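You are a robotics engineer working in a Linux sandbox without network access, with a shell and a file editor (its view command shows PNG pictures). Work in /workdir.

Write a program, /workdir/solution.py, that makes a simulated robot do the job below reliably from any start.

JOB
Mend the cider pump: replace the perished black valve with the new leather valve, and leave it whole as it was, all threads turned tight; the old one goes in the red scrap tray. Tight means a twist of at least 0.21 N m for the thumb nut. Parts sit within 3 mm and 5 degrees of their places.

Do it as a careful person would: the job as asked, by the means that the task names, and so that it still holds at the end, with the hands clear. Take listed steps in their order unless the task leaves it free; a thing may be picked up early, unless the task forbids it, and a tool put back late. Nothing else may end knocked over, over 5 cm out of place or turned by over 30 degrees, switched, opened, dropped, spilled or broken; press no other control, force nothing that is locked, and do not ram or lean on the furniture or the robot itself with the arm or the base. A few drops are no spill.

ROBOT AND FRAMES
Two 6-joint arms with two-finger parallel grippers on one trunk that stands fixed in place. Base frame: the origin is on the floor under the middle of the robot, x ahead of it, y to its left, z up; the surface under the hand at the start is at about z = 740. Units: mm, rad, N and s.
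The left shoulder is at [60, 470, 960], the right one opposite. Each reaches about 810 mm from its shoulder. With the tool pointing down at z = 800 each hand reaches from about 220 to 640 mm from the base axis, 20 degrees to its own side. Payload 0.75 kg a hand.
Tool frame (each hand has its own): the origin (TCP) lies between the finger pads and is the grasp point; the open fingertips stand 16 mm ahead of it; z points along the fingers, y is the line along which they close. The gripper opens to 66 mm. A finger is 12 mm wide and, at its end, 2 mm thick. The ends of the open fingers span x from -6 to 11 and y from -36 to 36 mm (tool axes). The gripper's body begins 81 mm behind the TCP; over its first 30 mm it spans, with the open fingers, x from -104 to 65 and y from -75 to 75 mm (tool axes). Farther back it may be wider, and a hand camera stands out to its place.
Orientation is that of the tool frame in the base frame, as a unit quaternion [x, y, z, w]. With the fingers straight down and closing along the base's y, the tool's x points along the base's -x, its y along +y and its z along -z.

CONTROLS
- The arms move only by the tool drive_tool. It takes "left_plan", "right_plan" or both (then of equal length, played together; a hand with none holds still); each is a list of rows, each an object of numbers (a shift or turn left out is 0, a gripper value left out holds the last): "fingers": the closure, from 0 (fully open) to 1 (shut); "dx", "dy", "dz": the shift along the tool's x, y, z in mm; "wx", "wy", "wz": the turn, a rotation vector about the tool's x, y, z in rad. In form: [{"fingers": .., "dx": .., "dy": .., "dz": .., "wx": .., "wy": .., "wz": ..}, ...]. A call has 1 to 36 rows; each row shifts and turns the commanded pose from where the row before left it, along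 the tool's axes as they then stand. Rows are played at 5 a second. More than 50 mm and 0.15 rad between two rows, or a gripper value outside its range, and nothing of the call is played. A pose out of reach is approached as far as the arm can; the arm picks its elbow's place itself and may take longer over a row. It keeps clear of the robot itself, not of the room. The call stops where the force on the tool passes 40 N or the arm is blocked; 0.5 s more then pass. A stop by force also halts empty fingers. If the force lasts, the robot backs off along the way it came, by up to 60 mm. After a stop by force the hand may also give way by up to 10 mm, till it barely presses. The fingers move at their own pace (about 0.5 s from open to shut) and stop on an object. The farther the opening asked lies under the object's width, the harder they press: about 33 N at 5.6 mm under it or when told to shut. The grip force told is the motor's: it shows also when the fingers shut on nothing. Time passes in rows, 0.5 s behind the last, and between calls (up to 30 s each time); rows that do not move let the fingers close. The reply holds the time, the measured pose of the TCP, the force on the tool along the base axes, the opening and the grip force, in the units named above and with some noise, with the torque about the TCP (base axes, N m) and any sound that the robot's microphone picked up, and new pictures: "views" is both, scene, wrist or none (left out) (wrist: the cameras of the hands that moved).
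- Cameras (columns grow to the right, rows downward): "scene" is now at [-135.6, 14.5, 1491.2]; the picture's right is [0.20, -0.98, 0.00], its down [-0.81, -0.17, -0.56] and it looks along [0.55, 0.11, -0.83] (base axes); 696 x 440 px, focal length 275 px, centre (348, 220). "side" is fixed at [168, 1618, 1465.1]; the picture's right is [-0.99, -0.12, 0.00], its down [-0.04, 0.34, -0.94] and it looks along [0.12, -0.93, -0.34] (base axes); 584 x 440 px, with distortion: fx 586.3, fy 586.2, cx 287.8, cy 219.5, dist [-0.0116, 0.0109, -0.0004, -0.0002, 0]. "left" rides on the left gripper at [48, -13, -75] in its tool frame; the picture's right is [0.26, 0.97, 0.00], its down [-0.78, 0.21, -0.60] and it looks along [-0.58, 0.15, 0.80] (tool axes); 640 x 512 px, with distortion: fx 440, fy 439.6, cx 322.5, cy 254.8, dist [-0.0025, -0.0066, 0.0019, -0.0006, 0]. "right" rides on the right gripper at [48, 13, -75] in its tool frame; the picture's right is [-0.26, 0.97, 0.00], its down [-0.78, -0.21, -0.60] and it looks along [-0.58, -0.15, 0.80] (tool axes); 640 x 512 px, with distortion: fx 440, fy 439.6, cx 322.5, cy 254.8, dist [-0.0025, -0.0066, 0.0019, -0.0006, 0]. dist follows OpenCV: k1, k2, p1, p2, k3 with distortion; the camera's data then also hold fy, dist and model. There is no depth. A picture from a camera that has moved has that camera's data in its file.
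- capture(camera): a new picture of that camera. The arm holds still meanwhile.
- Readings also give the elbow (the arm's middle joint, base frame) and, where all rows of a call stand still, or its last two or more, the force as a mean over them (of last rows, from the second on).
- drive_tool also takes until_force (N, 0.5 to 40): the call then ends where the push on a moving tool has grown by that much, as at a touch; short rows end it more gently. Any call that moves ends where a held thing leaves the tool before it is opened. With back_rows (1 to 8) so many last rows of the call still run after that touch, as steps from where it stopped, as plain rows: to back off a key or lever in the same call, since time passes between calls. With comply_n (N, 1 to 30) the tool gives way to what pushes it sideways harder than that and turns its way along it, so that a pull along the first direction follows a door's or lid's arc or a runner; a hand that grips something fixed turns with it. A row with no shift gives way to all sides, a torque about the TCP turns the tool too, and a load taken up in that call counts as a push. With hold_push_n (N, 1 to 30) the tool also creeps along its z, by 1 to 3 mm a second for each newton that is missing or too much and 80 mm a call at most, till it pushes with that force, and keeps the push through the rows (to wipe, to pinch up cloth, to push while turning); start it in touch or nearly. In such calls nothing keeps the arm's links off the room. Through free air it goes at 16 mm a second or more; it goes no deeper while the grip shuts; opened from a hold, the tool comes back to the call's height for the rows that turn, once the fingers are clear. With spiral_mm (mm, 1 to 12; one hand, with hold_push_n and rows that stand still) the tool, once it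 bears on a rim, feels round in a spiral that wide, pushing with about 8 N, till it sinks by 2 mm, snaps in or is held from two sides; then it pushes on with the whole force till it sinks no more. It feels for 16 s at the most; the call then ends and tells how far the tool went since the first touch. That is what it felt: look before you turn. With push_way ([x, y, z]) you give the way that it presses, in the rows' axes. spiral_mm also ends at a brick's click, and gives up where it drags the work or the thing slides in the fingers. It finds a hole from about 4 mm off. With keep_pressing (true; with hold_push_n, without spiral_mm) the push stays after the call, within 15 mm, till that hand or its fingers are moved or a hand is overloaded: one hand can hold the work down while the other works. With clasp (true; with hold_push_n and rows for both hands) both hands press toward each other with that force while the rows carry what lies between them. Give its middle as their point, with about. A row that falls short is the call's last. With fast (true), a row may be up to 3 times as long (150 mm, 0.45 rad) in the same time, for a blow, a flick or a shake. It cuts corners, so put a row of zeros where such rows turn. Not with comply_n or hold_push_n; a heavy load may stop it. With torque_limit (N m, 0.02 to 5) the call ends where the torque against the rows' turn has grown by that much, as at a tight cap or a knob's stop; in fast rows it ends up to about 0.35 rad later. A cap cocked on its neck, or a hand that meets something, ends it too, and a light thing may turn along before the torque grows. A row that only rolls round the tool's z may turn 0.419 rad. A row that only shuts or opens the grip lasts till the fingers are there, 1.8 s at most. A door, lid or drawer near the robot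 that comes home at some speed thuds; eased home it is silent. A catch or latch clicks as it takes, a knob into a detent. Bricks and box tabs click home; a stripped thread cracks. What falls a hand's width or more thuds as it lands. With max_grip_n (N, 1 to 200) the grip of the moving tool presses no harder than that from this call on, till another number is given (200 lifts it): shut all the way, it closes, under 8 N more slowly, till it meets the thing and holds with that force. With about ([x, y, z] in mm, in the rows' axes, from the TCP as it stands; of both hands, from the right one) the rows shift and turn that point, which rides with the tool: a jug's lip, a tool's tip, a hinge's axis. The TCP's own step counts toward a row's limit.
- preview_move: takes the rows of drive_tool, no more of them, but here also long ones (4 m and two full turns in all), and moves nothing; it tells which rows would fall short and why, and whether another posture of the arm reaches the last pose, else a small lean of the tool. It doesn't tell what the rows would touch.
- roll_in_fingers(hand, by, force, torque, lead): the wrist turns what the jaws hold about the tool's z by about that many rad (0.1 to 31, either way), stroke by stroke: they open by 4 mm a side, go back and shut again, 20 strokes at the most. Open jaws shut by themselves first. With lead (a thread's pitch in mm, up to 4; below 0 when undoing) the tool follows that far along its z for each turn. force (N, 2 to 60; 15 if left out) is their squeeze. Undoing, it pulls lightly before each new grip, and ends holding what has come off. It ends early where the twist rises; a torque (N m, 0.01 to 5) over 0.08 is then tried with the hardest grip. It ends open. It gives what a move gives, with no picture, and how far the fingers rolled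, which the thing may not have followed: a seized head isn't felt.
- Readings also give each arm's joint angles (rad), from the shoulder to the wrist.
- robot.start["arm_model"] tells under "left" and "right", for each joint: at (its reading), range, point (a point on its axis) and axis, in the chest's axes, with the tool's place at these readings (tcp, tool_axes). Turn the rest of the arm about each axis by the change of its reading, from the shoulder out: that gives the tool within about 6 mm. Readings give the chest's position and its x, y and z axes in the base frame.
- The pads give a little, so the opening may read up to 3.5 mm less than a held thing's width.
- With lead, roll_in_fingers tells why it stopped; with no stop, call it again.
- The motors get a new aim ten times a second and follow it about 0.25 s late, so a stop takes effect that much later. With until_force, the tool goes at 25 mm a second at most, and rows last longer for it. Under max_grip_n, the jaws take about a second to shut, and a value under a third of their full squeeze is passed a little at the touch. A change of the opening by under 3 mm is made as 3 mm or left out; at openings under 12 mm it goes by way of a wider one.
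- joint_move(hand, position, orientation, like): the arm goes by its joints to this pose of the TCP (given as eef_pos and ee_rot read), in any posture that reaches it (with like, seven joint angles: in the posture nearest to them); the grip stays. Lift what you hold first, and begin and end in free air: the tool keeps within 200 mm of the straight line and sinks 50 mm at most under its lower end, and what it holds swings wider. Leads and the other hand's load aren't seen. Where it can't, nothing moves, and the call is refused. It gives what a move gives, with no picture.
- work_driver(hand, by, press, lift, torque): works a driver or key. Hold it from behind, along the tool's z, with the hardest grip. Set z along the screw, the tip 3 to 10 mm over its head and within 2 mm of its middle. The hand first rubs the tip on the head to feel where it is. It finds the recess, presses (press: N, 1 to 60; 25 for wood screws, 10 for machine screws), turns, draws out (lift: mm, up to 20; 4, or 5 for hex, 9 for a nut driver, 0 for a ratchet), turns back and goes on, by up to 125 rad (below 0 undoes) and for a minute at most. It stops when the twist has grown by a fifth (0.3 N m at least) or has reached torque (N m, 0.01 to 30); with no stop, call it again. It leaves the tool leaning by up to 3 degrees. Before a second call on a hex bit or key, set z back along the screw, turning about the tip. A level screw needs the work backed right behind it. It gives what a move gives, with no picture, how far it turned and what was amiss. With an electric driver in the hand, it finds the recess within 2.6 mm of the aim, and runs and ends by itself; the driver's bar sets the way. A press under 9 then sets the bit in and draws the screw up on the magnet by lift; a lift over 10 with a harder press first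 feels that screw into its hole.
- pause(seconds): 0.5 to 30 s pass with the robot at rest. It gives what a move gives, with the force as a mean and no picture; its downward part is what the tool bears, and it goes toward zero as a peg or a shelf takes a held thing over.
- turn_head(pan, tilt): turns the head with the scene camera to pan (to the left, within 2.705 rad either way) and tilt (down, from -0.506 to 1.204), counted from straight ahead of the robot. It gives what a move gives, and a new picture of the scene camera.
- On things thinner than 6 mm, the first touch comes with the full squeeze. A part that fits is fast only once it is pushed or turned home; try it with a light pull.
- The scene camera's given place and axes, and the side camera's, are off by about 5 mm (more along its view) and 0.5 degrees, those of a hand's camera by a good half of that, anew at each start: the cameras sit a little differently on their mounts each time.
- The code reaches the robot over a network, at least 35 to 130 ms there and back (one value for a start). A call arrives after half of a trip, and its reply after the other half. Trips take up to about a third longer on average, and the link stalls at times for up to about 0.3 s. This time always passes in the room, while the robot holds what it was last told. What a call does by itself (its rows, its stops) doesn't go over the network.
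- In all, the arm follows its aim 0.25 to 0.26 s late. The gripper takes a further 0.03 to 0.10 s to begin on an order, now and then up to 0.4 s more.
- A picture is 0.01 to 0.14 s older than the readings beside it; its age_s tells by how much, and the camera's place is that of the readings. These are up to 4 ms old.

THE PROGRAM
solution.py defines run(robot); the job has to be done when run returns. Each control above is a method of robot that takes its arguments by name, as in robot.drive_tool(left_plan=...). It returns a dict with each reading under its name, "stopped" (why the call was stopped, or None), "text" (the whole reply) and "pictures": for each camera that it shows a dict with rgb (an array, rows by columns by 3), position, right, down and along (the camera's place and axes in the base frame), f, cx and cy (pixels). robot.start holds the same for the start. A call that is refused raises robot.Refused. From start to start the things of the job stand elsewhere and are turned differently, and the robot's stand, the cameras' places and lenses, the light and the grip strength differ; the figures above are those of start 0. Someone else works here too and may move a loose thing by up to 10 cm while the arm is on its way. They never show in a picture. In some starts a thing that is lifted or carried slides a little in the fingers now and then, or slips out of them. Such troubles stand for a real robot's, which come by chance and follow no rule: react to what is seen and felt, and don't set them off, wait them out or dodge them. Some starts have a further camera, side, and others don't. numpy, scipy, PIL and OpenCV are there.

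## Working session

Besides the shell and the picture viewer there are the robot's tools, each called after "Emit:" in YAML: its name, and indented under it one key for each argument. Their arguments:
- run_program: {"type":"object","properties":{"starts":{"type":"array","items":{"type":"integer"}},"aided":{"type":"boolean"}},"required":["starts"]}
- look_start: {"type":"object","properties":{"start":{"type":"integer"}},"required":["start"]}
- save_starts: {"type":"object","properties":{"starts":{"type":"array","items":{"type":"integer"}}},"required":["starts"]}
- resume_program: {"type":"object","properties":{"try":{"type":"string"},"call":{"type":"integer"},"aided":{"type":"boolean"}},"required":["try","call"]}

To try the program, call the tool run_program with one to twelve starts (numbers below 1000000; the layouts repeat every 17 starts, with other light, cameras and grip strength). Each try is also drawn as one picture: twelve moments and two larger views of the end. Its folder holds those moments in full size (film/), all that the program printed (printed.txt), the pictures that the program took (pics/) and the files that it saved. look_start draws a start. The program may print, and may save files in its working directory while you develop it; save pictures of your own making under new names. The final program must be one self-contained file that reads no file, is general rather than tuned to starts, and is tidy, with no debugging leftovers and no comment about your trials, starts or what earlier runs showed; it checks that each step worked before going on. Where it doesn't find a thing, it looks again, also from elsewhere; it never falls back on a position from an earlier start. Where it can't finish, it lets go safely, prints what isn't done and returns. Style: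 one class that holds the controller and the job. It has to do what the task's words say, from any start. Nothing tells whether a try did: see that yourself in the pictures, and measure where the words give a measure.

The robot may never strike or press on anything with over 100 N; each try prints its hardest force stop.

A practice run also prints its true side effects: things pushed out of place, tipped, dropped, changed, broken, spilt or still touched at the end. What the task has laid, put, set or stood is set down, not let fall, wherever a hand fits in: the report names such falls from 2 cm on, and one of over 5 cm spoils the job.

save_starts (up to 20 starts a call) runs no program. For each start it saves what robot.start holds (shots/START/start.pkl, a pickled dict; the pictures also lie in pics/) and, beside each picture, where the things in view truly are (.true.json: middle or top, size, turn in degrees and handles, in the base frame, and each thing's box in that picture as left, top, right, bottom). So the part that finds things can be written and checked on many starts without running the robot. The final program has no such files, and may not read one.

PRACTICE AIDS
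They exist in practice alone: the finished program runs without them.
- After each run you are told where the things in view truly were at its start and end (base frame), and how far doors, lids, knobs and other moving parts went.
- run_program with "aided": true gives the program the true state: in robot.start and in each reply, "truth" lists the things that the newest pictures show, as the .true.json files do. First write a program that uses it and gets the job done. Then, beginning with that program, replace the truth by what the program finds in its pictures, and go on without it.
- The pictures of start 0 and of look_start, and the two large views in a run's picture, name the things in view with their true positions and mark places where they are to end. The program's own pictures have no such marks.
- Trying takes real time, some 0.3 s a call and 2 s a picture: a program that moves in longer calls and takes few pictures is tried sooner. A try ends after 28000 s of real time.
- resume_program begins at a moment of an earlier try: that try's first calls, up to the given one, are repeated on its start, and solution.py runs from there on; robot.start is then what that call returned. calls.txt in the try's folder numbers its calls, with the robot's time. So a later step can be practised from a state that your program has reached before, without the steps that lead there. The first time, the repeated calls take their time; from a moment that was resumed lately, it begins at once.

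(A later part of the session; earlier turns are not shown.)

```bash
cd /workdir && cat src/n_world.py
```

```text
    # ------------------------------------------------------------ where the parts are

    def pose(self, name):
        if name == 'table':
            return np.eye(4)
        if name in SIDES:
            return self.tool(name)
        return self.pose(self.things[name].parent) @ self.things[name].place

    def note(self, name, parent, pose):
        self.things[name] = Record(parent=parent, place=inverse(self.pose(parent)) @ pose)

    def stand(self, name, parent, pose):
        """Notes that a part has come to rest near the pose; the head rests on the barrel, or else on the piston."""
        tilt = min((0.0, *PARTS[name].rests), key=lambda rest: abs(rest - tilt_of(pose)))
        axis = UP * np.cos(tilt) + level(heading(pose[:3, 2])) * np.sin(tilt)
        self.note(name, parent, frame(pose[:3, 3], aligning(pose[:3, 2], axis) @ pose[:3, :3]))
        if name == 'plunger' and parent == 'foot':
            self.things['head'] = Record(parent=parent, place=SEATS['head'])
        elif name == 'plunger':
            self.things['head'] = Record(parent=name, place=HEAD_ON_PISTON)

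    def fallen(self, name):
        return tilt_of(self.pose(name)) > 0.4

    def middle(self, name):
        return apply(self.pose(name), UP * PARTS[name].top / 2)

    def over_seat(self, name, pose):
        return name in SEATS and np.linalg.norm(pose[:2, 3] - (self.pose('foot') @ SEATS[name])[:2, 3]) < 15

    def notice_slips(self):
        """Where fingers have shut on nothing, notes where their part should have landed and has it looked for."""
        for hand in SIDES:
            name = self.held(hand)
            if name and self.width(hand) < 5:
                pose, seat = self.pose(name), THREAD_TOP if name in NUTS else SEATS[name][2, 3]
                parent, pose[2, 3] = ('foot', TABLE + seat) if self.over_seat(name, pose) else ('table', TABLE)
                self.stand(name, parent, pose)
                raise LookupError(name)

    def group(self, name):
        """The part or hand, with all that rests on it."""
        return [name] + [member for child, thing in self.things.items() if thing.parent == name
                         for member in self.group(child)]

    def holder(self, name):
        return next((hand for hand in SIDES if name in self.group(hand)), None)

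    def held(self, hand):
        return (self.group(hand) + [None])[1]

    def scene(self, without=()):
        return [(PARTS[name], self.pose(name)) for name in self.things if name not in without]

    def partner(self, hand, girth):
        """The other arm, as a scene."""
        other = PARTNER[hand]
        return [(limb(self.arms[other], self.joints(other), self.width(other), girth), self.tool(other))]

    def shape(self, name):
        """The names and solids of what is fitted to a picture together with the part."""
        names = [member for member in self.group(name) if member in (name, 'barrel', 'head', *NUTS)]
        back = inverse(self.pose(name))
        return names, [solid for member in names for solid in placed(PARTS[member].solids, back @ self.pose(member))]

    # ------------------------------------------------------------ looking

    def calibrate_cameras(self):
        for hand in SIDES:
            picture = self.now['pictures'][hand]
            self.mounts[hand], _ = calibrate(picture, inverse(self.read(hand)) @ camera_pose(picture), self.width(hand))

    def view(self, hand):
        picture = self.robot.capture(camera=hand)['pictures'][hand]
        view = make_view(picture, self.tool(hand) @ self.mounts[hand])
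        mask_fingers(view, self.mounts[hand], self.width(hand))
        view.hiding = [] if self.motors[PARTNER[hand]].resting else self.partner(hand, 1.5)
        return view

    def match(self, view, name, guesses, prior, reach):
        """The best fit of a part near one of the guesses; None if the picture doesn't show it there."""
        names, solids = self.shape(name)
        others = [(thing.solids, pose) for thing, pose in self.scene(names + ['dish']) + view.hiding]
        fits = [fit(view, solids, guess, prior + spin_lock(guess) * (len(PARTS[name].yaws) == 1), others, reach)
                for guess in guesses]
        colour = PARTS[name].colour * (1 if len(guesses) > 1 else 0.4)
        twins = [self.pose(nut)[:3, 3] for nut in NUTS if name in NUTS and nut != name]
        fits = [seen for seen in fits if seen.quality >= PARTS[name].quality and seen.colour >= colour
                and seen.count >= (90 if name == 'foot' else 18)
                and all(np.linalg.norm(seen.pose[:3, 3] - twin) > 24 for twin in twins)]
        return max(fits, key=lambda seen: seen.quality + seen.colour / 2, default=None)

    def discover(self, view, name, poses, area=BENCH):
        """Searches the picture for a part that is on the table in one of the poses, and notes it if it is there."""
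        guesses = scan(view, self.shape(name)[1], poses, area)[:4 if area is BENCH else 9]
        seen = self.match(view, name, guesses, firmness(25, 20, 0.08, 0.2), 24)
        if seen is None or abs(apply(seen.pose, PARTS[name].skin)[:, 2].min() - TABLE) > 50:
            return False
        pose = min(seen.pose @ ALIKE.get(name, [np.eye(4)]), key=lambda pose: np.linalg.norm(pose - self.pose(name)))
        if name == 'foot':
            self.belief[self.slots['foot']], pose[2, 3] = (*pose[:2, 3], heading(pose[:3, 0])), TABLE
            self.doubt[self.slots['foot'], self.slots['foot']] += np.diag(FOOT_SPREAD ** 2)
        self.stand(name, 'foot' if self.over_seat(name, pose) else 'table', pose)
        return True

    def fix(self, hand, view):
        """Learns from the picture how the hand stands to the pump; tells whether it shows the pump."""
        for reach in (21, 75):
            seen = self.match(view, 'foot', [self.pose('foot')], firmness(25, 25, 0.1, 0.1), reach)
            if seen is not None:
                self.learn(hand, seen, middle_of(self.shape('foot')[1]))
                view.pose = self.pose('foot') @ inverse(seen.pose) @ view.pose
                return True
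        return False

    def sight(self, hand, name):
        """Looks at a part that is not in the hand and notes where it stands; gives the view."""
        view, parent = self.view(hand), self.things[name].parent
        if name in self.group('foot') and not self.fix(hand, view) and name not in TALL:
            raise LookupError('foot')
        if name == 'foot':
            return view
        close = firmness(3, 1, 0.005, 0.1) if parent == 'foot' else firmness(15, 8, 0.02, 0.1)
        for prior, reach in ((close, 27), (firmness(15, 12, 0.04, 0.1), 90)):
            seen = self.match(view, name, [self.pose(name)], prior, reach)
            if seen is not None:
                if name not in NUTS or parent != 'foot':
                    self.stand(name, parent, seen.pose)
                return view
        raise LookupError(name)

    def holds(self, hand, name):
        least, most = PARTS[name].widths
        return least < self.width(hand) < (FULL_WIDTH - 5 if self.fallen(name) else most)

    def check_hold(self, hand, name):
        """Notes how the part sits in the fingers."""
        seen = self.match(self.view(hand), name, [self.pose(name)], firmness(2.5, 4, 0.02, 0.001), 30)
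        if seen is not None:
            self.note(name, hand, seen.pose)

    def facing(self, hand, target, way, lean, distance):
        """The tool's pose at which its camera sees the target between the jaws."""
        axes, mount = aimed(way, lean), self.mounts[hand]
        return frame(target - axes @ (mount[:3, :3] @ unit((0, -0.08, 1)) * distance + mount[:3, 3]), axes)

    def open_up(self, hand):
        if self.width(hand) < FULL_WIDTH - 3:
            self.jaws(hand, FULL_WIDTH)

    def gaze(self, hand, target, distance):
        """Brings the camera of an empty hand to that distance from the target, if it can."""
        self.open_up(hand)
        for lean, share in product((0.0, 0.25, 0.5), (0.5, 0, 1)):
            tool = self.facing(hand, target, share * heading(target - self.arms[hand].shoulder), lean, distance)
            if self.merit(hand, [tool], self.outside(hand), self.scene()) > 0.95:
                self.travel(hand, tool)
                return True
        return False

    def seek(self, name):
        """Looks over the table, beginning where the part was last thought to be, till it is found."""
        last = self.pose(name)[:2, 3]
        spots = sorted(LOOKOUTS, key=lambda spot: np.linalg.norm(spot - last))
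        for distance, (x, y) in product((450, 370), [last] + spots):
            hand = 'left' if y >= 0 else 'right'
            if self.gaze(hand, np.array([x, y, TABLE + 50]), distance):
                view = self.view(hand)
                for poses in filter(None, (upright_poses(name), fallen_poses(name, 6))):
                    if self.discover(view, name, poses) and self.confirm(name):
                        return
        raise RuntimeError(f'I cannot find the {name}')

    def close_in(self, name):
        """Brings the camera of the hand on the part's side over it; gives that hand."""
        hand = 'left' if self.middle(name)[1] >= 0 else 'right'
        self.gaze(hand, self.middle(name), 330 if name in ('foot', *TALL) else 280)
        return hand

    def confirm(self, name):
        """Tells whether a near look shows the part about where it is thought to be; a nearer one, which way up."""
        hand = self.close_in(name)
        try:
            self.sight(hand, name)
        except LookupError:
            return False
        if name in SMALL and self.things[name].parent == 'table' and 'dish' in self.things:
            middle = self.middle(name)
            self.gaze(hand, middle, 170)
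            return self.discover(self.view(hand), name, upright_poses(name) + fallen_poses(name, 12),
                                 middle[:2, None] + (-20, 20))
        return True

    def locate(self, name):
        """Makes sure where a part is, and first the pump, if it should be on that; a fallen part is stood up."""
        for member in dict.fromkeys(['foot'] * (name in self.group('foot')) + [name]):
            if not self.confirm(member):
                self.seek(member)
        if self.fallen(name) and not (name == 'old valve' and self.in_tray(name)):
            self.stand_up(name)
            raise LookupError(name)

    def watch_out(self, name):
        """Looks where the tall parts on the table stand by now, before a hand reaches past them for the part."""
        for other in sorted(TALL, key=lambda other: other == name):
            if self.things[other].parent == 'table':
                self.locate(other)

    def vantages(self, hand, name):
        """The two poses from which the hand best sees where the part in the other hand is; the nearer one first."""
        self.open_up(hand)
        pose, points, tools, gains = self.pose(name), self.outside(hand), [], []
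        target = np.r_[pose[:2, 3], np.clip(pose[2, 3], TABLE + 70, TABLE + 150)]
        scene, spots = self.scene() + self.partner(hand, 50), apply(pose, PARTS[name].skin)
        hiding = [(thing.solids, place) for thing, place in self.scene(self.group(name)) + self.partner(hand, 1.5)]
        for way, lean in product(np.arange(-11, 12) * 0.22, (0.0, 0.22, 0.45)):
            for distance in (255, 300, 350, 420):
                tool = self.facing(hand, target, way, lean, distance)
                eye = apply(tool, self.mounts[hand][:3, 3])
                if eye[0] < 540 and self.merit(hand, [tool], points, scene) > 0.75:
                    shown, ray = np.mean(cast(hiding, eye, spots - eye)[0] > 1), unit(target - eye)
                    gains.append((1000 * shown / distance) ** 2 * (np.eye(3) - np.outer(ray, ray)))
                    tools.append(tool)
                    break
        if not tools:
            raise RuntimeError(f'the {hand} hand cannot watch the {name}')
        gains, tools = np.array(gains), np.array(tools)
        doubts = np.linalg.inv(np.eye(3) / 4 + gains[:, None] + gains)
        away = np.linalg.norm(tools[:, :3, 3] - self.tool(hand)[:3, 3], axis=1)
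        apart = np.linalg.norm(tools[:, None, :3, 3] - tools[:, :3, 3], axis=2)
        costs = np.log(doubts[..., 0, 0] + doubts[..., 1, 1]) + (away[:, None] + apart) / 800
        return tools[list(np.unravel_index(costs.argmin(), costs.shape))]

    def inspect(self, name):
        """Notes how a part truly hangs over the pump; but for a nut, the other hand looks at it from two sides."""
        hand, shown = self.holder(name), 0
        watcher = hand if name in NUTS else PARTNER[hand]
        prior = firmness(3, 3, 0.025, 0.08)
        for tool in [self.tool(hand)] if watcher == hand else self.vantages(watcher, name):
            if np.linalg.norm(tool - self.tool(watcher)) > 15:
                self.follow(watcher, tool)
            seen = self.match(self.sight(watcher, 'foot'), name, [self.pose(name)], prior, 24)
            if seen is not None:
                self.note(name, hand, seen.pose)
                prior, shown = seen.weight, shown + 1
        if not shown:
            raise LookupError(name)

    def rise(self, hand, name):
        """How high the hand sees the part's lower rim over its seat; of the plunger, the head counts."""
        member = 'head' if name == 'plunger' else name
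        view = self.sight(hand, 'foot')
        seat = self.pose('foot') @ SEATS[member]
        guesses = [seat, backed(seat, up=12)] if member == 'head' else [self.pose(name)]
        seen = self.match(view, member, guesses, firmness(1.2, 6, 0.03, 0.03), 24)
        if seen is None and member == 'head':
            return np.inf
        offset = inverse(seat) @ (self.pose(name) if seen is None else seen.pose)
        return offset[2, 3] + PARTS[member].radius * np.linalg.norm(offset[2, :2])

    def is_home(self, hand, name):
        """Looks whether a part that has been let go sits in its seat."""
        if name == 'plunger':
            return self.rise(hand, name) < 7
        self.sight(hand, name)
        return np.linalg.norm(self.things[name].place[:3, 3] - SEATS[name][:3, 3]) < 3.6

    def in_tray(self, name):
        return np.abs(apply(inverse(self.pose('tray')), self.middle(name))[:2]).max() < 40

    def is_scrapped(self, name):
        """Looks where the tray is, and whether the part lies well inside it."""
        self.seek('tray')
        if self.things[name].parent != 'foot':
            self.locate(name)
        return self.in_tray(name)
```

```bash
cd /workdir && cat src/o_plan.py
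```

```text
    # ------------------------------------------------------------ finding room

    def outside(self, hand):
        """Points, in the tool's axes, all over the hand and what it holds."""
        back = inverse(self.tool(hand))
        return np.vstack([hand_skin(self.width(hand))] + [apply(back @ self.pose(name), PARTS[name].skin)
                                                          for name in self.group(hand)[1:]])

    def merit(self, hand, tools, points, scene):
        """From 1 down, how well the arm reaches all the poses and how much room it has there."""
        arm, worst, postures = self.arms[hand], 1.0, []
        for tool in tools:
            postures.append(self.joints_for(hand, tool))
            worst = min(worst, ease(arm, postures[-1]) / (0.3 if tool is tools[0] else 0.12))
            if worst < 0.2:
                return worst
        for tool, joints in zip(tools, postures):
            worst = min(worst, room(arm, joints, tool, points, scene))
            if worst < 0.2:
                break
        return worst

    def merits(self, hand, name, tools):
        """The merit and the joints of each pose for gripping the part or letting go; the wrist stays off the back."""
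        thing = PARTS[name]
        points, scene = hand_skin(thing.opening, tips=False), self.scene(self.group(name))
        weight = thing.weight + PARTS['head'].weight * (name == 'plunger')
        merits = [-1.0 if tool[0, 2] < -0.15 and tool[0, 3] - 230 * tool[0, 2] > 490 else
                  self.merit(hand, [tool, backed(tool, up=thing.lift), backed(tool, thing.standoff)], points, scene)
                  for tool in tools]
        postures = [self.joints_for(hand, tool) if merit > 0 else np.zeros(6) for tool, merit in zip(tools, merits)]
        if weight:
            merits = np.minimum(merits, [reserve(self.arms[hand], joints, weight) for joints in postures])
        return np.array(merits), np.array(postures)

    def stays_upright(self, name):
        return name in TALL and not self.fallen(name)

    def strain(self, name, first, last):
        """What it costs in merit to carry the part from one posture to another."""
        change = np.abs(last - first).max(-1)
        return 0.03 * change + (change > 1.9) * self.stays_upright(name)

    def best_turn(self, name, parent, place, turns):
        """The turn of its place at which the held part is best set down, and the merit of that.

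        A part that is not yet upright must lie so that the hand can take it again, leaning the other way."""
        hand, places = self.holder(name), [nudged(place, np.r_[0, 0, 0, UP * angle], place[:3, 3]) for angle in turns]
        tools = [self.goal(name, parent, option) for option in places]
        merits, postures = self.merits(hand, name, tools)
        if tilt_of(place) > 1.1:
            again = [aimed(heading(tool[:3, 1]) - np.pi / 2, 0.55 * np.sign(tool[2, 0])) for tool in tools]
            merits = np.minimum(merits, self.merits(hand, name, [frame(tools[0][:3, 3], axes) for axes in again])[0])
        merits = merits - self.strain(name, self.joints(hand), postures)
        return places[safest(merits)], merits.max()

    def passable(self, hand, path, ends, points, scene):
        """Whether the path keeps room enough, but for what it lacks close to its ends (pairs of place and room)."""
        arm, lean, steady = self.arms[hand], self.tool(hand)[2, :3], self.stays_upright(self.held(hand))
        if path is None or np.abs(np.diff(path, axis=0)).max(initial=0) > 0.4:
            return False
        for joints in path[2::4] + path[::4] + path[1::2]:
            tool = self.tool_at(hand, joints)
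            needed = min([1.8] + [slack - 0.3 + np.linalg.norm(tool[:3, 3] - place) / 45 for place, slack in ends])
            tilted = steady and np.linalg.norm(tool[2, :3] - lean) > 0.15
            if ease(arm, joints) < 0.02 or tilted or room(arm, joints, tool, points, scene) < needed:
                return False
        return True

    def route(self, hand, goal):
        """A clear way to the goal as joint paths: drawing back, crossing over, and coming in."""
        start, points = self.tool(hand), self.outside(hand)
        scene = self.scene(self.group(hand)) + self.partner(hand, 40)
        ends = [(tool[:3, 3], room(self.arms[hand], self.joints(hand), tool, points, scene)) for tool in (start, goal)]
        for detours in (SHORT_DETOURS, WIDE_DETOURS):
            ways = [[(start, [], 0)], [(goal, [], 0)]]
            for (found, end), (back, up, inward, aside, lean) in product(zip(ways, (start, goal)), detours[1:]):
                way = heading(self.arms[hand].shoulder - end[:3, 3])
                via, sideways = backed(end, back, up), level(way + np.pi / 2)
                via = nudged(via, np.r_[level(way) * inward + sideways * aside, sideways * lean], via[:3, 3])
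                leg = self.straight(hand, start, via) if end is start else self.straight(hand, via, goal)
                if self.passable(hand, leg, ends, points, scene):
                    found.append((via, leg, back + up + inward + abs(aside) + 200 * lean))
            pairs = sorted(product(*ways), key=lambda pair: pair[0][2] + pair[1][2])
            for ((first, leaving, _), (last, coming, _)), crossing in product(pairs, (self.straight, self.swing)):
                across = crossing(hand, first, last)
                if self.passable(hand, across, ends, points, scene):
                    return leaving, across, coming
        raise RuntimeError(f'I find no clear way for the {hand} hand')

    def travel(self, hand, goal):
        self.make_way(hand)
        self.follow(hand, goal)

    def make_way(self, hand):
        """Rests the other hand; but first this one, if it bars the way."""
        try:
            self.rest(PARTNER[hand])
        except RuntimeError:
            self.rest(hand)
            self.rest(PARTNER[hand])

    def follow(self, hand, goal):
        paces = (14, 22, 14) if self.held(hand) in TALL else (22, 38, 22)
        for path, pace in zip(self.route(hand, goal), paces):
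            if path and self.glide(hand, path, pace):
                raise LookupError('foot')

    def rest(self, hand):
        """Takes the hand out of the way, high up on its own side."""
        if not self.motors[hand].resting:
            self.follow(hand, frame((300, 380 * SIDES[hand], 1060), DOWN))
            self.motors[hand].resting = True

    def parking(self, name):
        """Free places on the table for the part, the handiest first; the head may overhang the nuts and the dish."""
        here, scene, places = self.pose(name)[:2, 3], self.scene(self.group(name)), []
        if self.fallen(name):
            here = np.array([310, 340 * np.sign(here[1])])
        sizes = [PARTS['head' if name == 'plunger' and other not in (*NUTS, 'dish') else name].radius
                 for other in self.things if other not in self.group(name)]
        for x, y in PARKING:
            spot = np.array([[x, y, TABLE + 3], [x, y, TABLE + 20]])
            free = min(distance(thing.solids, pose, spot).min() - size for (thing, pose), size in zip(scene, sizes))
            cost = np.linalg.norm(spot[0, :2] - here) + 3 * max(0, 70 - free) + 2 * max(0, 180 - abs(y))
            if name in TALL:
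                cost += sum(8 * max(0, 230 - np.linalg.norm(spot[0, :2] - self.pose(site)[:2, 3] + (60, 0)))
                            for site in ('foot', 'dish', 'tray')) + 5 * max(0, 240 - abs(y))
            elif name in NUTS:
                cost -= 1.5 * x
            if free > 25:
                places.append((cost, x, y))
        return [standing(x, y, TABLE) for _, x, y in sorted(places)]

    def grip_for(self, name, targets, hands, keep_yaw=False, leans=None):
        """The hand and hold that take the part from where it stands to the first target that serves."""
        source, best, tables = self.pose(name), Record(merit=0.45, hand=None), {}
        for target, lean, hand in product(targets, leans or PARTS[name].leans, hands):
            holds = [grasp(name, way, lean) for way in TURNS]
            if (hand, lean) not in tables:
                tables[hand, lean] = self.merits(hand, name, [source @ hold for hold in holds])
            here, first = tables[hand, lean]
            if here.max() <= best.merit:
                continue
            there, last = self.merits(hand, name, [target @ hold for hold in holds])
            merits = np.minimum(here[:, None], there) - self.strain(name, first[:, None], last)
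            merits = merits.diagonal() if keep_yaw else merits.max(1)
            if merits.max() > best.merit:
                best = Record(merit=merits.max() + 0.05, hand=hand, hold=holds[safest(merits)], target=target)
            if best.merit > 0.85:
                break
        return best if best.hand else None

    def grip_for_fallen(self, name):
        """The hand and hold across a fallen part's axis that leave the wrist most room to turn it up."""
        source, tilt = self.pose(name), tilt_of(self.pose(name))
        ways = TURNS if tilt > 3 else [heading(-source[2, :3])]
        for enough, (lean, side), hand in product((0.7, 0.35), FALLEN_LEANS, self.own_hands(name)):
            tools = [source @ grasp(name, way + np.pi * (side < 0), side * (tilt + lean), PARTS[name].waist)
                     for way in ways]
            low = apply(tools[0], FINGER_SKIN)[:, 2].min() - apply(source, PARTS[name].skin)[:, 2].min()
            tools = [backed(tool, max(0, 3.5 - low) / np.cos(lean)) for tool in tools]
            merits = self.merits(hand, name, tools)[0]
            if merits.max() > enough:
                return Record(hand=hand, hold=inverse(source) @ tools[safest(merits)], merit=merits.max())
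        raise RuntimeError(f'I cannot get at the fallen {name}')

    def own_hands(self, name):
        """Both hands, the one on the part's side first."""
        aside = self.pose(name)[1, 3] - (self.pose('foot')[1, 3] if name in NUTS else 0)
        return sorted(SIDES, key=lambda hand: -SIDES[hand] * aside)

    def turning(self, name, hands, arcs):
        """The best strokes for a nut, by rolling an upright wrist or in true arcs about the rod; None if none."""
        seat, scene = self.pose('foot') @ SEATS[name], self.scene([name])
        points, best = hand_skin(PARTS[name].opening, tips=False), None
        longest = 1.1 if arcs else 1.3
        for lean, hand in product(STROKE_LEANS if arcs else STROKE_LEANS[:3], hands):
            bonus = -8 * lean - 0.15 * hands.index(hand)
            radial = heading(-apply(inverse(seat), self.arms[hand].shoulder))
            for slant in (0.0,) if arcs or not lean else (0.0, -0.35, 0.35, -0.7, 0.7):
                if best and best.score > longest + bonus - 0.01:
                    break
                base = grasp(name, radial + slant, lean)
                first, count = longest_run([
                    ease(self.arms[hand], self.joints_for(hand, backed(tool, PARTS[name].standoff, 7))) > 0.05
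                    and self.merit(hand, [tool, backed(tool, up=7)], points, scene) > 0.8
                    for tool in (seat @ turned(base, way, arcs) for way in TURNS)])
                span = min(0.1 * (count - 1), longest)
                if span > 0.55 and (not best or span + bonus > best.score):
                    best = Record(score=span + bonus, hand=hand, span=span, lean=lean, arcs=arcs,
                                  hold=turned(base, TURNS[first] + 0.05 * (count - 1), arcs))
        return best

    def strokes_for(self, name, rolls=True):
        hands = self.own_hands(name)
        strokes = rolls and self.turning(name, hands, False) or self.turning(name, hands, True)
        if strokes is None:
            raise RuntimeError(f'neither hand can turn the {name}')
        return strokes
```

```bash
cd /workdir && cat src/p_job.py src/z_run.py
```

```text
    # ------------------------------------------------------------ taking and putting

    def approach(self, hand, name, hold):
        """Brings the open jaws round the part, looking at it twice on the way in."""
        self.jaws(hand, FULL_WIDTH if self.fallen(name) else PARTS[name].opening)
        for _ in range(4):
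            planned = self.pose(name)
            self.travel(hand, backed(planned @ hold, PARTS[name].standoff))
            self.sight(hand, name)
            if np.linalg.norm(gap(planned, self.pose(name), (0, 0, 0))[:3]) < 14:
                break
            if self.merits(hand, name, [self.pose(name) @ hold])[0].max() < 0.3:
                raise LookupError(None)
        near = backed(self.pose(name) @ hold, 0.6 * PARTS[name].standoff)
        self.move(hand, near)
        self.settle(hand, near, (2, 4, 0.04, 0.04), tries=3)
        self.sight(hand, name)
        self.move(hand, backed(self.pose(name) @ hold, 2), pace=9)
        self.centre(hand, name, hold)

    def centre(self, hand, name, hold):
        goal, pad, within = self.pose(name) @ hold, PARTS[name].pad, (1.2, 1.6, 0.03, 0.03)
        self.settle(hand, goal, within, pad)
        self.relax(hand)
        if np.linalg.norm(gap(self.tool(hand), goal, pad)[:3]) > 3:
            self.settle(hand, goal, within, pad)
        if np.linalg.norm(gap(self.tool(hand), goal, pad)[:3]) > 6:
            raise LookupError(name)

    def clamp(self, hand, name):
        self.jaws(hand, 0)
        if not self.holds(hand, name):
            self.withdraw(hand, name)
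            raise LookupError(name)

    def withdraw(self, hand, name):
        self.jaws(hand, PARTS[name].opening if self.width(hand) < PARTS[name].opening + 4 else FULL_WIDTH)
        self.move(hand, backed(self.tool(hand), 0.75 * PARTS[name].standoff))

    def lift(self, hand, name):
        """Takes the part in the shut jaws over from what it stood on; the piston brings the head along."""
        start, stood = self.tool(hand), self.things[name]
        place = inverse(start) @ self.pose(name)
        place[1, 3] -= apply(place, UP * PARTS[name].height)[1]
        self.things[name] = Record(parent=hand, place=place)
        if name == 'plunger':
            self.things['head'] = Record(parent=name, place=HEAD_ON_PISTON)
        height = PARTS[name].lift if stood.parent == 'foot' else 22
        if self.slide(name, start, height, stride=11) < height - 8:
            self.slide(name, start, -4)
            self.release(name, stood.parent, stood.place)
            raise LookupError(name)
        self.check_hold(hand, name)

    def take(self, name, grip):
        self.approach(grip.hand, name, grip.hold)
        self.clamp(grip.hand, name)
        self.lift(grip.hand, name)

    def goal(self, name, parent, place):
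        """The tool's pose that has the held part at a place on the parent."""
        return self.pose(parent) @ place @ inverse(self.things[name].place)

    def point(self, name):
        """The bottom middle of the held part, in the tool's axes."""
        return self.things[name].place[:3, 3]

    def bring(self, name, parent, place, turns):
        """Carries the held part to just over its place, at the best of the turns; gives the place so turned."""
        hand = self.holder(name)
        for _ in range(4):
            chosen, merit = self.best_turn(name, parent, place, turns)
            if merit < 0.15:
                raise LookupError(None)
            planned = self.goal(name, parent, chosen)
            self.travel(hand, backed(planned, up=PARTS[name].lift if parent == 'foot' else 32))
            self.check_hold(hand, name)
            if parent == 'foot':
                self.inspect(name)
            if np.linalg.norm(gap(planned, self.goal(name, parent, chosen), self.point(name))[:3]) < 12:
                return chosen
        raise LookupError(parent)

    def release(self, name, parent, place):
        hand, pose = self.holder(name), self.pose(name)
        pose[2, 3] = (self.pose(parent) @ place)[2, 3]
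        self.stand(name, parent, pose)
        self.relax(hand)
        self.withdraw(hand, name)

    def put(self, name, parent, place):
        """Sets the held part down on the table or in the tray."""
        hand, place = self.holder(name), self.bring(name, parent, place, TURNS)
        goal = self.goal(name, parent, place)
        self.move(hand, backed(goal, up=10), pace=7)
        self.settle(hand, backed(goal, up=10), (5, 4, 0.025, 0.06), self.point(name), tries=3)
        if self.slide(name, goal, -14) > 9:
            raise LookupError(None)
        self.release(name, parent, place)
        self.sight(hand, name)

    def pass_gate(self, name, place, gate):
        """Lowers the held part through a narrow place, lifting it and looking anew where it doesn't go."""
        hand, (above, through, below, guide) = self.holder(name), gate
        within, drift = (0.8, 2.2, 0.015 if name in TALL else 0.03, PARTS[name].leeway), np.zeros(3)
        for attempt in range(7):
            aside = (inverse(self.pose('foot')) @ self.pose(guide))[:3, 3] + level(2.4 * attempt) * 0.8 * (attempt > 1)
            goal = frame(drift) @ self.goal(name, 'foot', frame(aside * (1, 1, 0)) @ place)
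            self.slide(name, goal, above + 2, stride=10)
            self.settle(hand, backed(goal, up=above), within, self.point(name), tries=6)
            height = self.slide(name, goal, max(below, above - 18))
            if name == 'plunger' and height < above - 8:
                height = self.slide(name, goal, below, stride=12)
            if height < through and self.rise(PARTNER[hand], name) < through:
                return
            drift = gap(self.tool(hand), goal, self.point(name))[:3] * (0.5, 0.5, 0) * (height >= through)
            self.slide(name, goal, above + 10, stride=10)
            self.inspect(name)
        self.slide(name, self.goal(name, 'foot', place), PARTS[name].lift, stride=11)
        raise LookupError(None)

    def persist(self, step, *arguments):
        """Tries a step until it says that it is done, setting right what goes amiss on the way."""
        amiss = []
        for _ in range(12):
            try:
                while amiss:
                    self.recover(amiss[-1])
                    amiss.pop()
                if step(*arguments):
                    return
            except LookupError as trouble:
                amiss = [name for name in amiss if name != trouble.args[0]] + [trouble.args[0]]
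        raise RuntimeError(f'it went wrong too often with the {arguments[0]}')

    def free_hands(self):
        """Draws empty hands straight back from what they may be close to, and sets down what is still held."""
        for hand in sorted(SIDES, key=lambda hand: self.held(hand) is not None):
            if self.held(hand):
                self.set_aside(self.held(hand))
            elif not self.motors[hand].resting:
                self.move(hand, backed(self.tool(hand), 35))

    def recover(self, name):
        self.free_hands()
        if name:
            self.locate(name)

    def set_aside(self, name):
        """Sets the held part down on a free place; a fallen one as far up as the hand can turn it."""
        hold, now = inverse(self.things[name].place), tilt_of(self.pose(name)) * self.fallen(name)
        for tilt in [*np.arange(0, min(now, 0.3 if name in TALL else np.pi), 0.15), now]:
            lie = lying(name, tilt) @ standing(0, 0, 0, -heading(hold[:3, 2]))
            if tilt == now or apply(lie @ hold, HAND_SKIN)[:, 2].min() > 8:
                for enough, spot in product((0.85, 0.4), self.parking(name)[:None if tilt == now else 25]):
                    if self.best_turn(name, 'table', spot @ lie, TURNS)[1] > enough:
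                        return self.put(name, 'table', spot @ lie)
        raise RuntimeError(f'there is no room for the {name}')

    def stand_up(self, name):
        self.take(name, self.grip_for_fallen(name))
        self.set_aside(name)

    def park(self, name):
        """Takes a part off the pump and stands it on the table."""
        if self.things[name].parent != 'table':
            self.watch_out(name)
            grip = self.grip_for(name, self.parking(name), self.own_hands(name))
            if grip is None:
                raise RuntimeError(f'I cannot get at the {name}')
            self.take(name, grip)
            self.put(name, 'table', grip.target)
        return True

    def fetch(self, name, targets, hands, keep_yaw=False, leans=None):
        """Takes up a part for the target that it gives, passing it across the table if one hand can't do both."""
        self.watch_out(name)
        for _ in range(3):
            grip = self.grip_for(name, targets, hands, keep_yaw, leans)
            if grip is not None:
                self.take(name, grip)
                return grip.target
            self.pass_across(name, targets[0], hands, leans)
        raise RuntimeError(f'I cannot get the {name} to its place')

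    def pass_across(self, name, target, hands, leans):
        now, ends = self.things[name], [self.arms[hand].shoulder for hand in SIDES]
        for spot in sorted(self.parking(name), key=lambda spot: np.linalg.norm(spot[:3, 3] - ends, axis=1).max())[:30]:
            self.things[name] = Record(parent='table', place=spot)
            onward = self.grip_for(name, [target], hands, leans=leans)
            self.things[name] = now
            grip = onward and self.grip_for(name, [spot], self.own_hands(name))
            if grip and min(grip.merit, onward.merit) > 0.55:
                self.take(name, grip)
                return self.put(name, 'table', spot)
        raise RuntimeError(f'I find no place to pass the {name} across')

    def scrap(self, name):
        """Lays a part in the tray, unless it is seen to lie there."""
        if self.is_scrapped(name):
            return True
        self.fetch(name, [self.pose('tray') @ TRAY_FLOOR], self.own_hands(name))
        self.put(name, 'tray', TRAY_FLOOR)
        return False

    def install(self, name):
        """Sets a part in its seat under the eye of the other hand; tells whether it is then seen to sit there."""
        if self.things[name].parent == 'foot' and self.is_home(self.close_in(name), name):
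            return True
        foot, keep_yaw = self.pose('foot'), len(PARTS[name].yaws) > 1
        seats = [foot @ SEATS[name] @ same for same in (ALIKE[name] if name == 'guard' else [np.eye(4)])]
        seat = self.fetch(name, seats, self.own_hands(name), keep_yaw)
        hand, place = self.holder(name), self.bring(name, 'foot', inverse(foot) @ seat, [0.0] if keep_yaw else TURNS)
        for gate in PARTS[name].gates:
            self.pass_gate(name, place, gate)
        self.release(name, 'foot', place)
        return self.is_home(PARTNER[hand], name)

    # ------------------------------------------------------------ the nuts

    def wind(self, name, angle):
        place = self.things[name].place
        place[2, 3] = np.clip(place[2, 3] + angle * THREAD_PITCH / (2 * np.pi), SEATS[name][2, 3], ROD_TOP)

    def turns_to(self, name, height):
        """The angle by which a nut has to be turned to stand at that height on its rod."""
        return (height - self.things[name].place[2, 3]) / THREAD_PITCH * 2 * np.pi

    def recentre(self, hand, name, hold):
        self.jaws(hand, PARTS[name].opening)
        self.sight(hand, name)
        self.move(hand, self.pose(name) @ hold, pace=30)
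        self.centre(hand, name, hold)

    def twist(self, name, strokes, angle, **options):
        """Turns the gripped nut anticlockwise by the angle."""
        hand, before = strokes.hand, inverse(self.tool(strokes.hand))
        if strokes.arcs:
            stopped = self.swivel(hand, (before @ self.pose(name))[:3, 3], angle, **options)
        else:
            stopped = self.roll(hand, angle, **options)
        if self.width(hand) < PARTS[name].widths[0]:
            self.withdraw(hand, name)
            raise LookupError(name)
        self.wind(name, turn_of(self.tool(hand) @ before)[2])
        return stopped

    def spin(self, name, strokes, way, most):
        """Takes a nut on its rod and yields each time that it is gripped anew for a stroke in that way."""
        hand, angle = strokes.hand, way * strokes.span
        first = turned(strokes.hold, -angle / 2, strokes.arcs)
        self.approach(hand, name, first)
        self.clamp(hand, name)
        for count in range(1, int(most / strokes.span) + 2):
            yield angle
            if strokes.arcs or count % 7 == 0 or self.now['stopped'] or self.width(hand) > PARTS[name].widths[1]:
                self.recentre(hand, name, first)
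                self.clamp(hand, name)
            else:
                apart = 1 - (PARTS[name].opening - 2) / FULL_WIDTH
                self.roll(hand, -angle, [{'fingers': apart}], [{}, {'fingers': 1.0}])
        self.withdraw(hand, name)

    def comes_away(self, hand):
        """Pulls lightly at the nut in the jaws; tells whether it follows."""
        start, height = self.tool(hand), 0.0
        for _ in range(4):
            self.edge(hand, backed(start, up=height + 3), (2, 1, 0.05, 0.05), (0, 0, 0), pull=6.0)
            height, before = self.tool(hand)[2, 3] - start[2, 3], height
            if height > 7:
                return True
            if height - before < 1.2:
                break
        self.relax(hand)
        return False

    def unscrew(self, name):
        """Turns a nut off its rod and stands it on the table; an upright hand may turn it on past the rod's end."""
        if self.things[name].parent != 'foot':
            return True
        strokes = self.strokes_for(name)
        hand = strokes.hand
        for angle in self.spin(name, strokes, 1, self.turns_to(name, ROD_TOP) + 14):
            self.twist(name, strokes, angle)
            if self.turns_to(name, ROD_TOP) < (6 if strokes.arcs else 0.1):
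                held = inverse(self.tool(hand)) @ self.pose(name)
                if self.comes_away(hand):
                    self.note(name, 'foot', self.tool(hand) @ held)
                    self.lift(hand, name)
                    self.set_aside(name)
                    return True
        self.wind(name, -12)
        return False

    def start_thread(self, name):
        """Sets a nut on the tip of its rod and turns it till the thread has caught."""
        if self.things[name].parent == 'foot':
            return True
        tip = frame((SEATS[name][0, 3], 0, ROD_TOP))
        plans = filter(None, (self.turning(name, [hand], arcs=True) for hand in SIDES))
        direct = [arcs for arcs in plans
                  if self.grip_for(name, [self.pose('foot') @ tip], [arcs.hand], leans=[arcs.lean])]
        arcs = max(direct, key=lambda plan: plan.score) if direct else self.strokes_for(name, rolls=False)
        hand, first = arcs.hand, turned(arcs.hold, arcs.span / 2, True)
        self.fetch(name, [self.pose('foot') @ tip], [hand], leans=[arcs.lean])
        way = heading(first[:3, 1]) - heading(inverse(self.things[name].place)[:3, 1])
        place = self.bring(name, 'foot', tip, [way])
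        for _ in range(6):
            goal = self.goal(name, 'foot', place)
            self.move(hand, backed(goal, up=6), pace=8)
            self.settle(hand, backed(goal, up=4), (0.7, 1.8, 0.03, PARTS[name].leeway), self.point(name))
            self.slide(name, goal, -5)
            self.swivel(hand, self.point(name), -arcs.span, press=3.0)
            if not self.comes_away(hand):
                self.things[name] = Record(parent='foot', place=backed(tip, up=THREAD_TOP - ROD_TOP))
                self.wind(name, -arcs.span)
                self.withdraw(hand, name)
                return True
            self.move(hand, backed(goal, up=PARTS[name].lift), pace=20)
            self.inspect(name)
        raise LookupError(None)

    def run_down(self, name):
        """Turns a nut down to just over the head, so that the head stays level when the other nut is tightened."""
        self.start_thread(name)
        strokes, height = self.strokes_for(name), SEATS[name][2, 3] + 0.7
        for angle in self.spin(name, strokes, -1, 10 - self.turns_to(name, height)):
            stopped = self.twist(name, strokes, angle, torque_limit=0.15)
            if self.turns_to(name, height) > (-7 if stopped else -0.5):
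                self.withdraw(strokes.hand, name)
                return True
        return False

    def tighten(self, name):
        """Turns a nut down to the head, and then on in small steps till the wrist feels it tight."""
        self.start_thread(name)
        strokes, seat = self.strokes_for(name), SEATS[name][2, 3]
        for angle in self.spin(name, strokes, -1, 25 - self.turns_to(name, seat)):
            if self.twist(name, strokes, angle, torque_limit=0.15) and self.turns_to(name, seat) > -10:
                self.recentre(strokes.hand, name, turned(strokes.hold, strokes.span / 2, strokes.arcs))
                tight = self.wring(name, strokes) >= TIGHT
                self.jaws(strokes.hand, PARTS[name].opening)
                if tight:
                    self.withdraw(strokes.hand, name)
                    return True
        return False

    def wring(self, name, strokes):
        """Turns the nut on by small steps; gives the greatest twist that it took."""
        hand, most = strokes.hand, 0.0
        self.clamp(hand, name)
        for _ in range(int(strokes.span / 0.1)):
            self.twist(name, strokes, -0.1)
            most = max(most, -self.read(hand)[:3, 2] @ self.now[hand + '_wrist_torque'])
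            if most > FIRM + 0.2 * strokes.lean:
                break
        self.relax(hand)
        return most

    # ------------------------------------------------------------ the job

    def survey(self):
        """Finds the pump, the new valve and the tray."""
        self.calibrate_cameras()
        for name, y in (('foot', 0), ('new valve', 330), ('tray', -330)):
            self.note(name, 'table', standing(np.mean(BENCH[0]), y, 0))
        for name, place in SEATS.items():
            self.things.setdefault(name, Record(parent='foot', place=place.copy()))
        for name in ('foot', 'tray', 'new valve'):
            self.seek(name)
        self.note('dish', 'table', standing(*self.pose('new valve')[:2, 3], TABLE))
        for hand in SIDES:
            if self.gaze(hand, self.pose('foot')[:3, 3] + UP * 90, 300):
                self.sight(hand, 'foot')
        return True

    def steps(self):
        return ([('find the parts', lambda _: self.survey(), 'search')]
                + [(f'take off the {nut}', self.unscrew, nut) for nut in NUTS]
                + [('lift out the plunger with the head', self.park, 'plunger'),
                   ('lift off the barrel', self.park, 'barrel'),
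                   ('take out the valve guard', self.park, 'guard'),
                   ('lay the old valve in the scrap tray', self.scrap, 'old valve'),
                   ('seat the new valve', self.install, 'new valve'),
                   ('put back the valve guard', self.install, 'guard'),
                   ('put back the barrel', self.install, 'barrel'),
                   ('put back the plunger with the head', self.install, 'plunger')]
                + [(f'start the {nut} on its rod', self.start_thread, nut) for nut in NUTS[::-1]]
                + [('run the first nut down', self.run_down, NUTS[0])]
                + [(f'tighten the {nut}', self.tighten, nut) for nut in NUTS[::-1]]
                + [('check that the second nut is still tight', self.tighten, NUTS[1]),
                   ('check that the old valve lies in the tray', self.scrap, 'old valve')])

    def let_go(self):
        """Sets down whatever is still held, and takes the hands clear."""
        for action in (self.free_hands, *(partial(self.make_way, hand) for hand in SIDES)):
            try:
                action()
            except (LookupError, RuntimeError, self.robot.Refused) as trouble:
                print(f'A hand could not be cleared: {trouble}')

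    def mend(self):
        steps = self.steps()
        try:
            while steps:
                self.persist(*steps[0][1:])
                print('Done:', steps.pop(0)[0])
        except (LookupError, RuntimeError, self.robot.Refused) as trouble:
            print(f'Stopped, as {trouble}. Not done:', '; '.join(step[0] for step in steps))
        self.let_go()


def run(robot):
    PumpMender(robot).mend()
```

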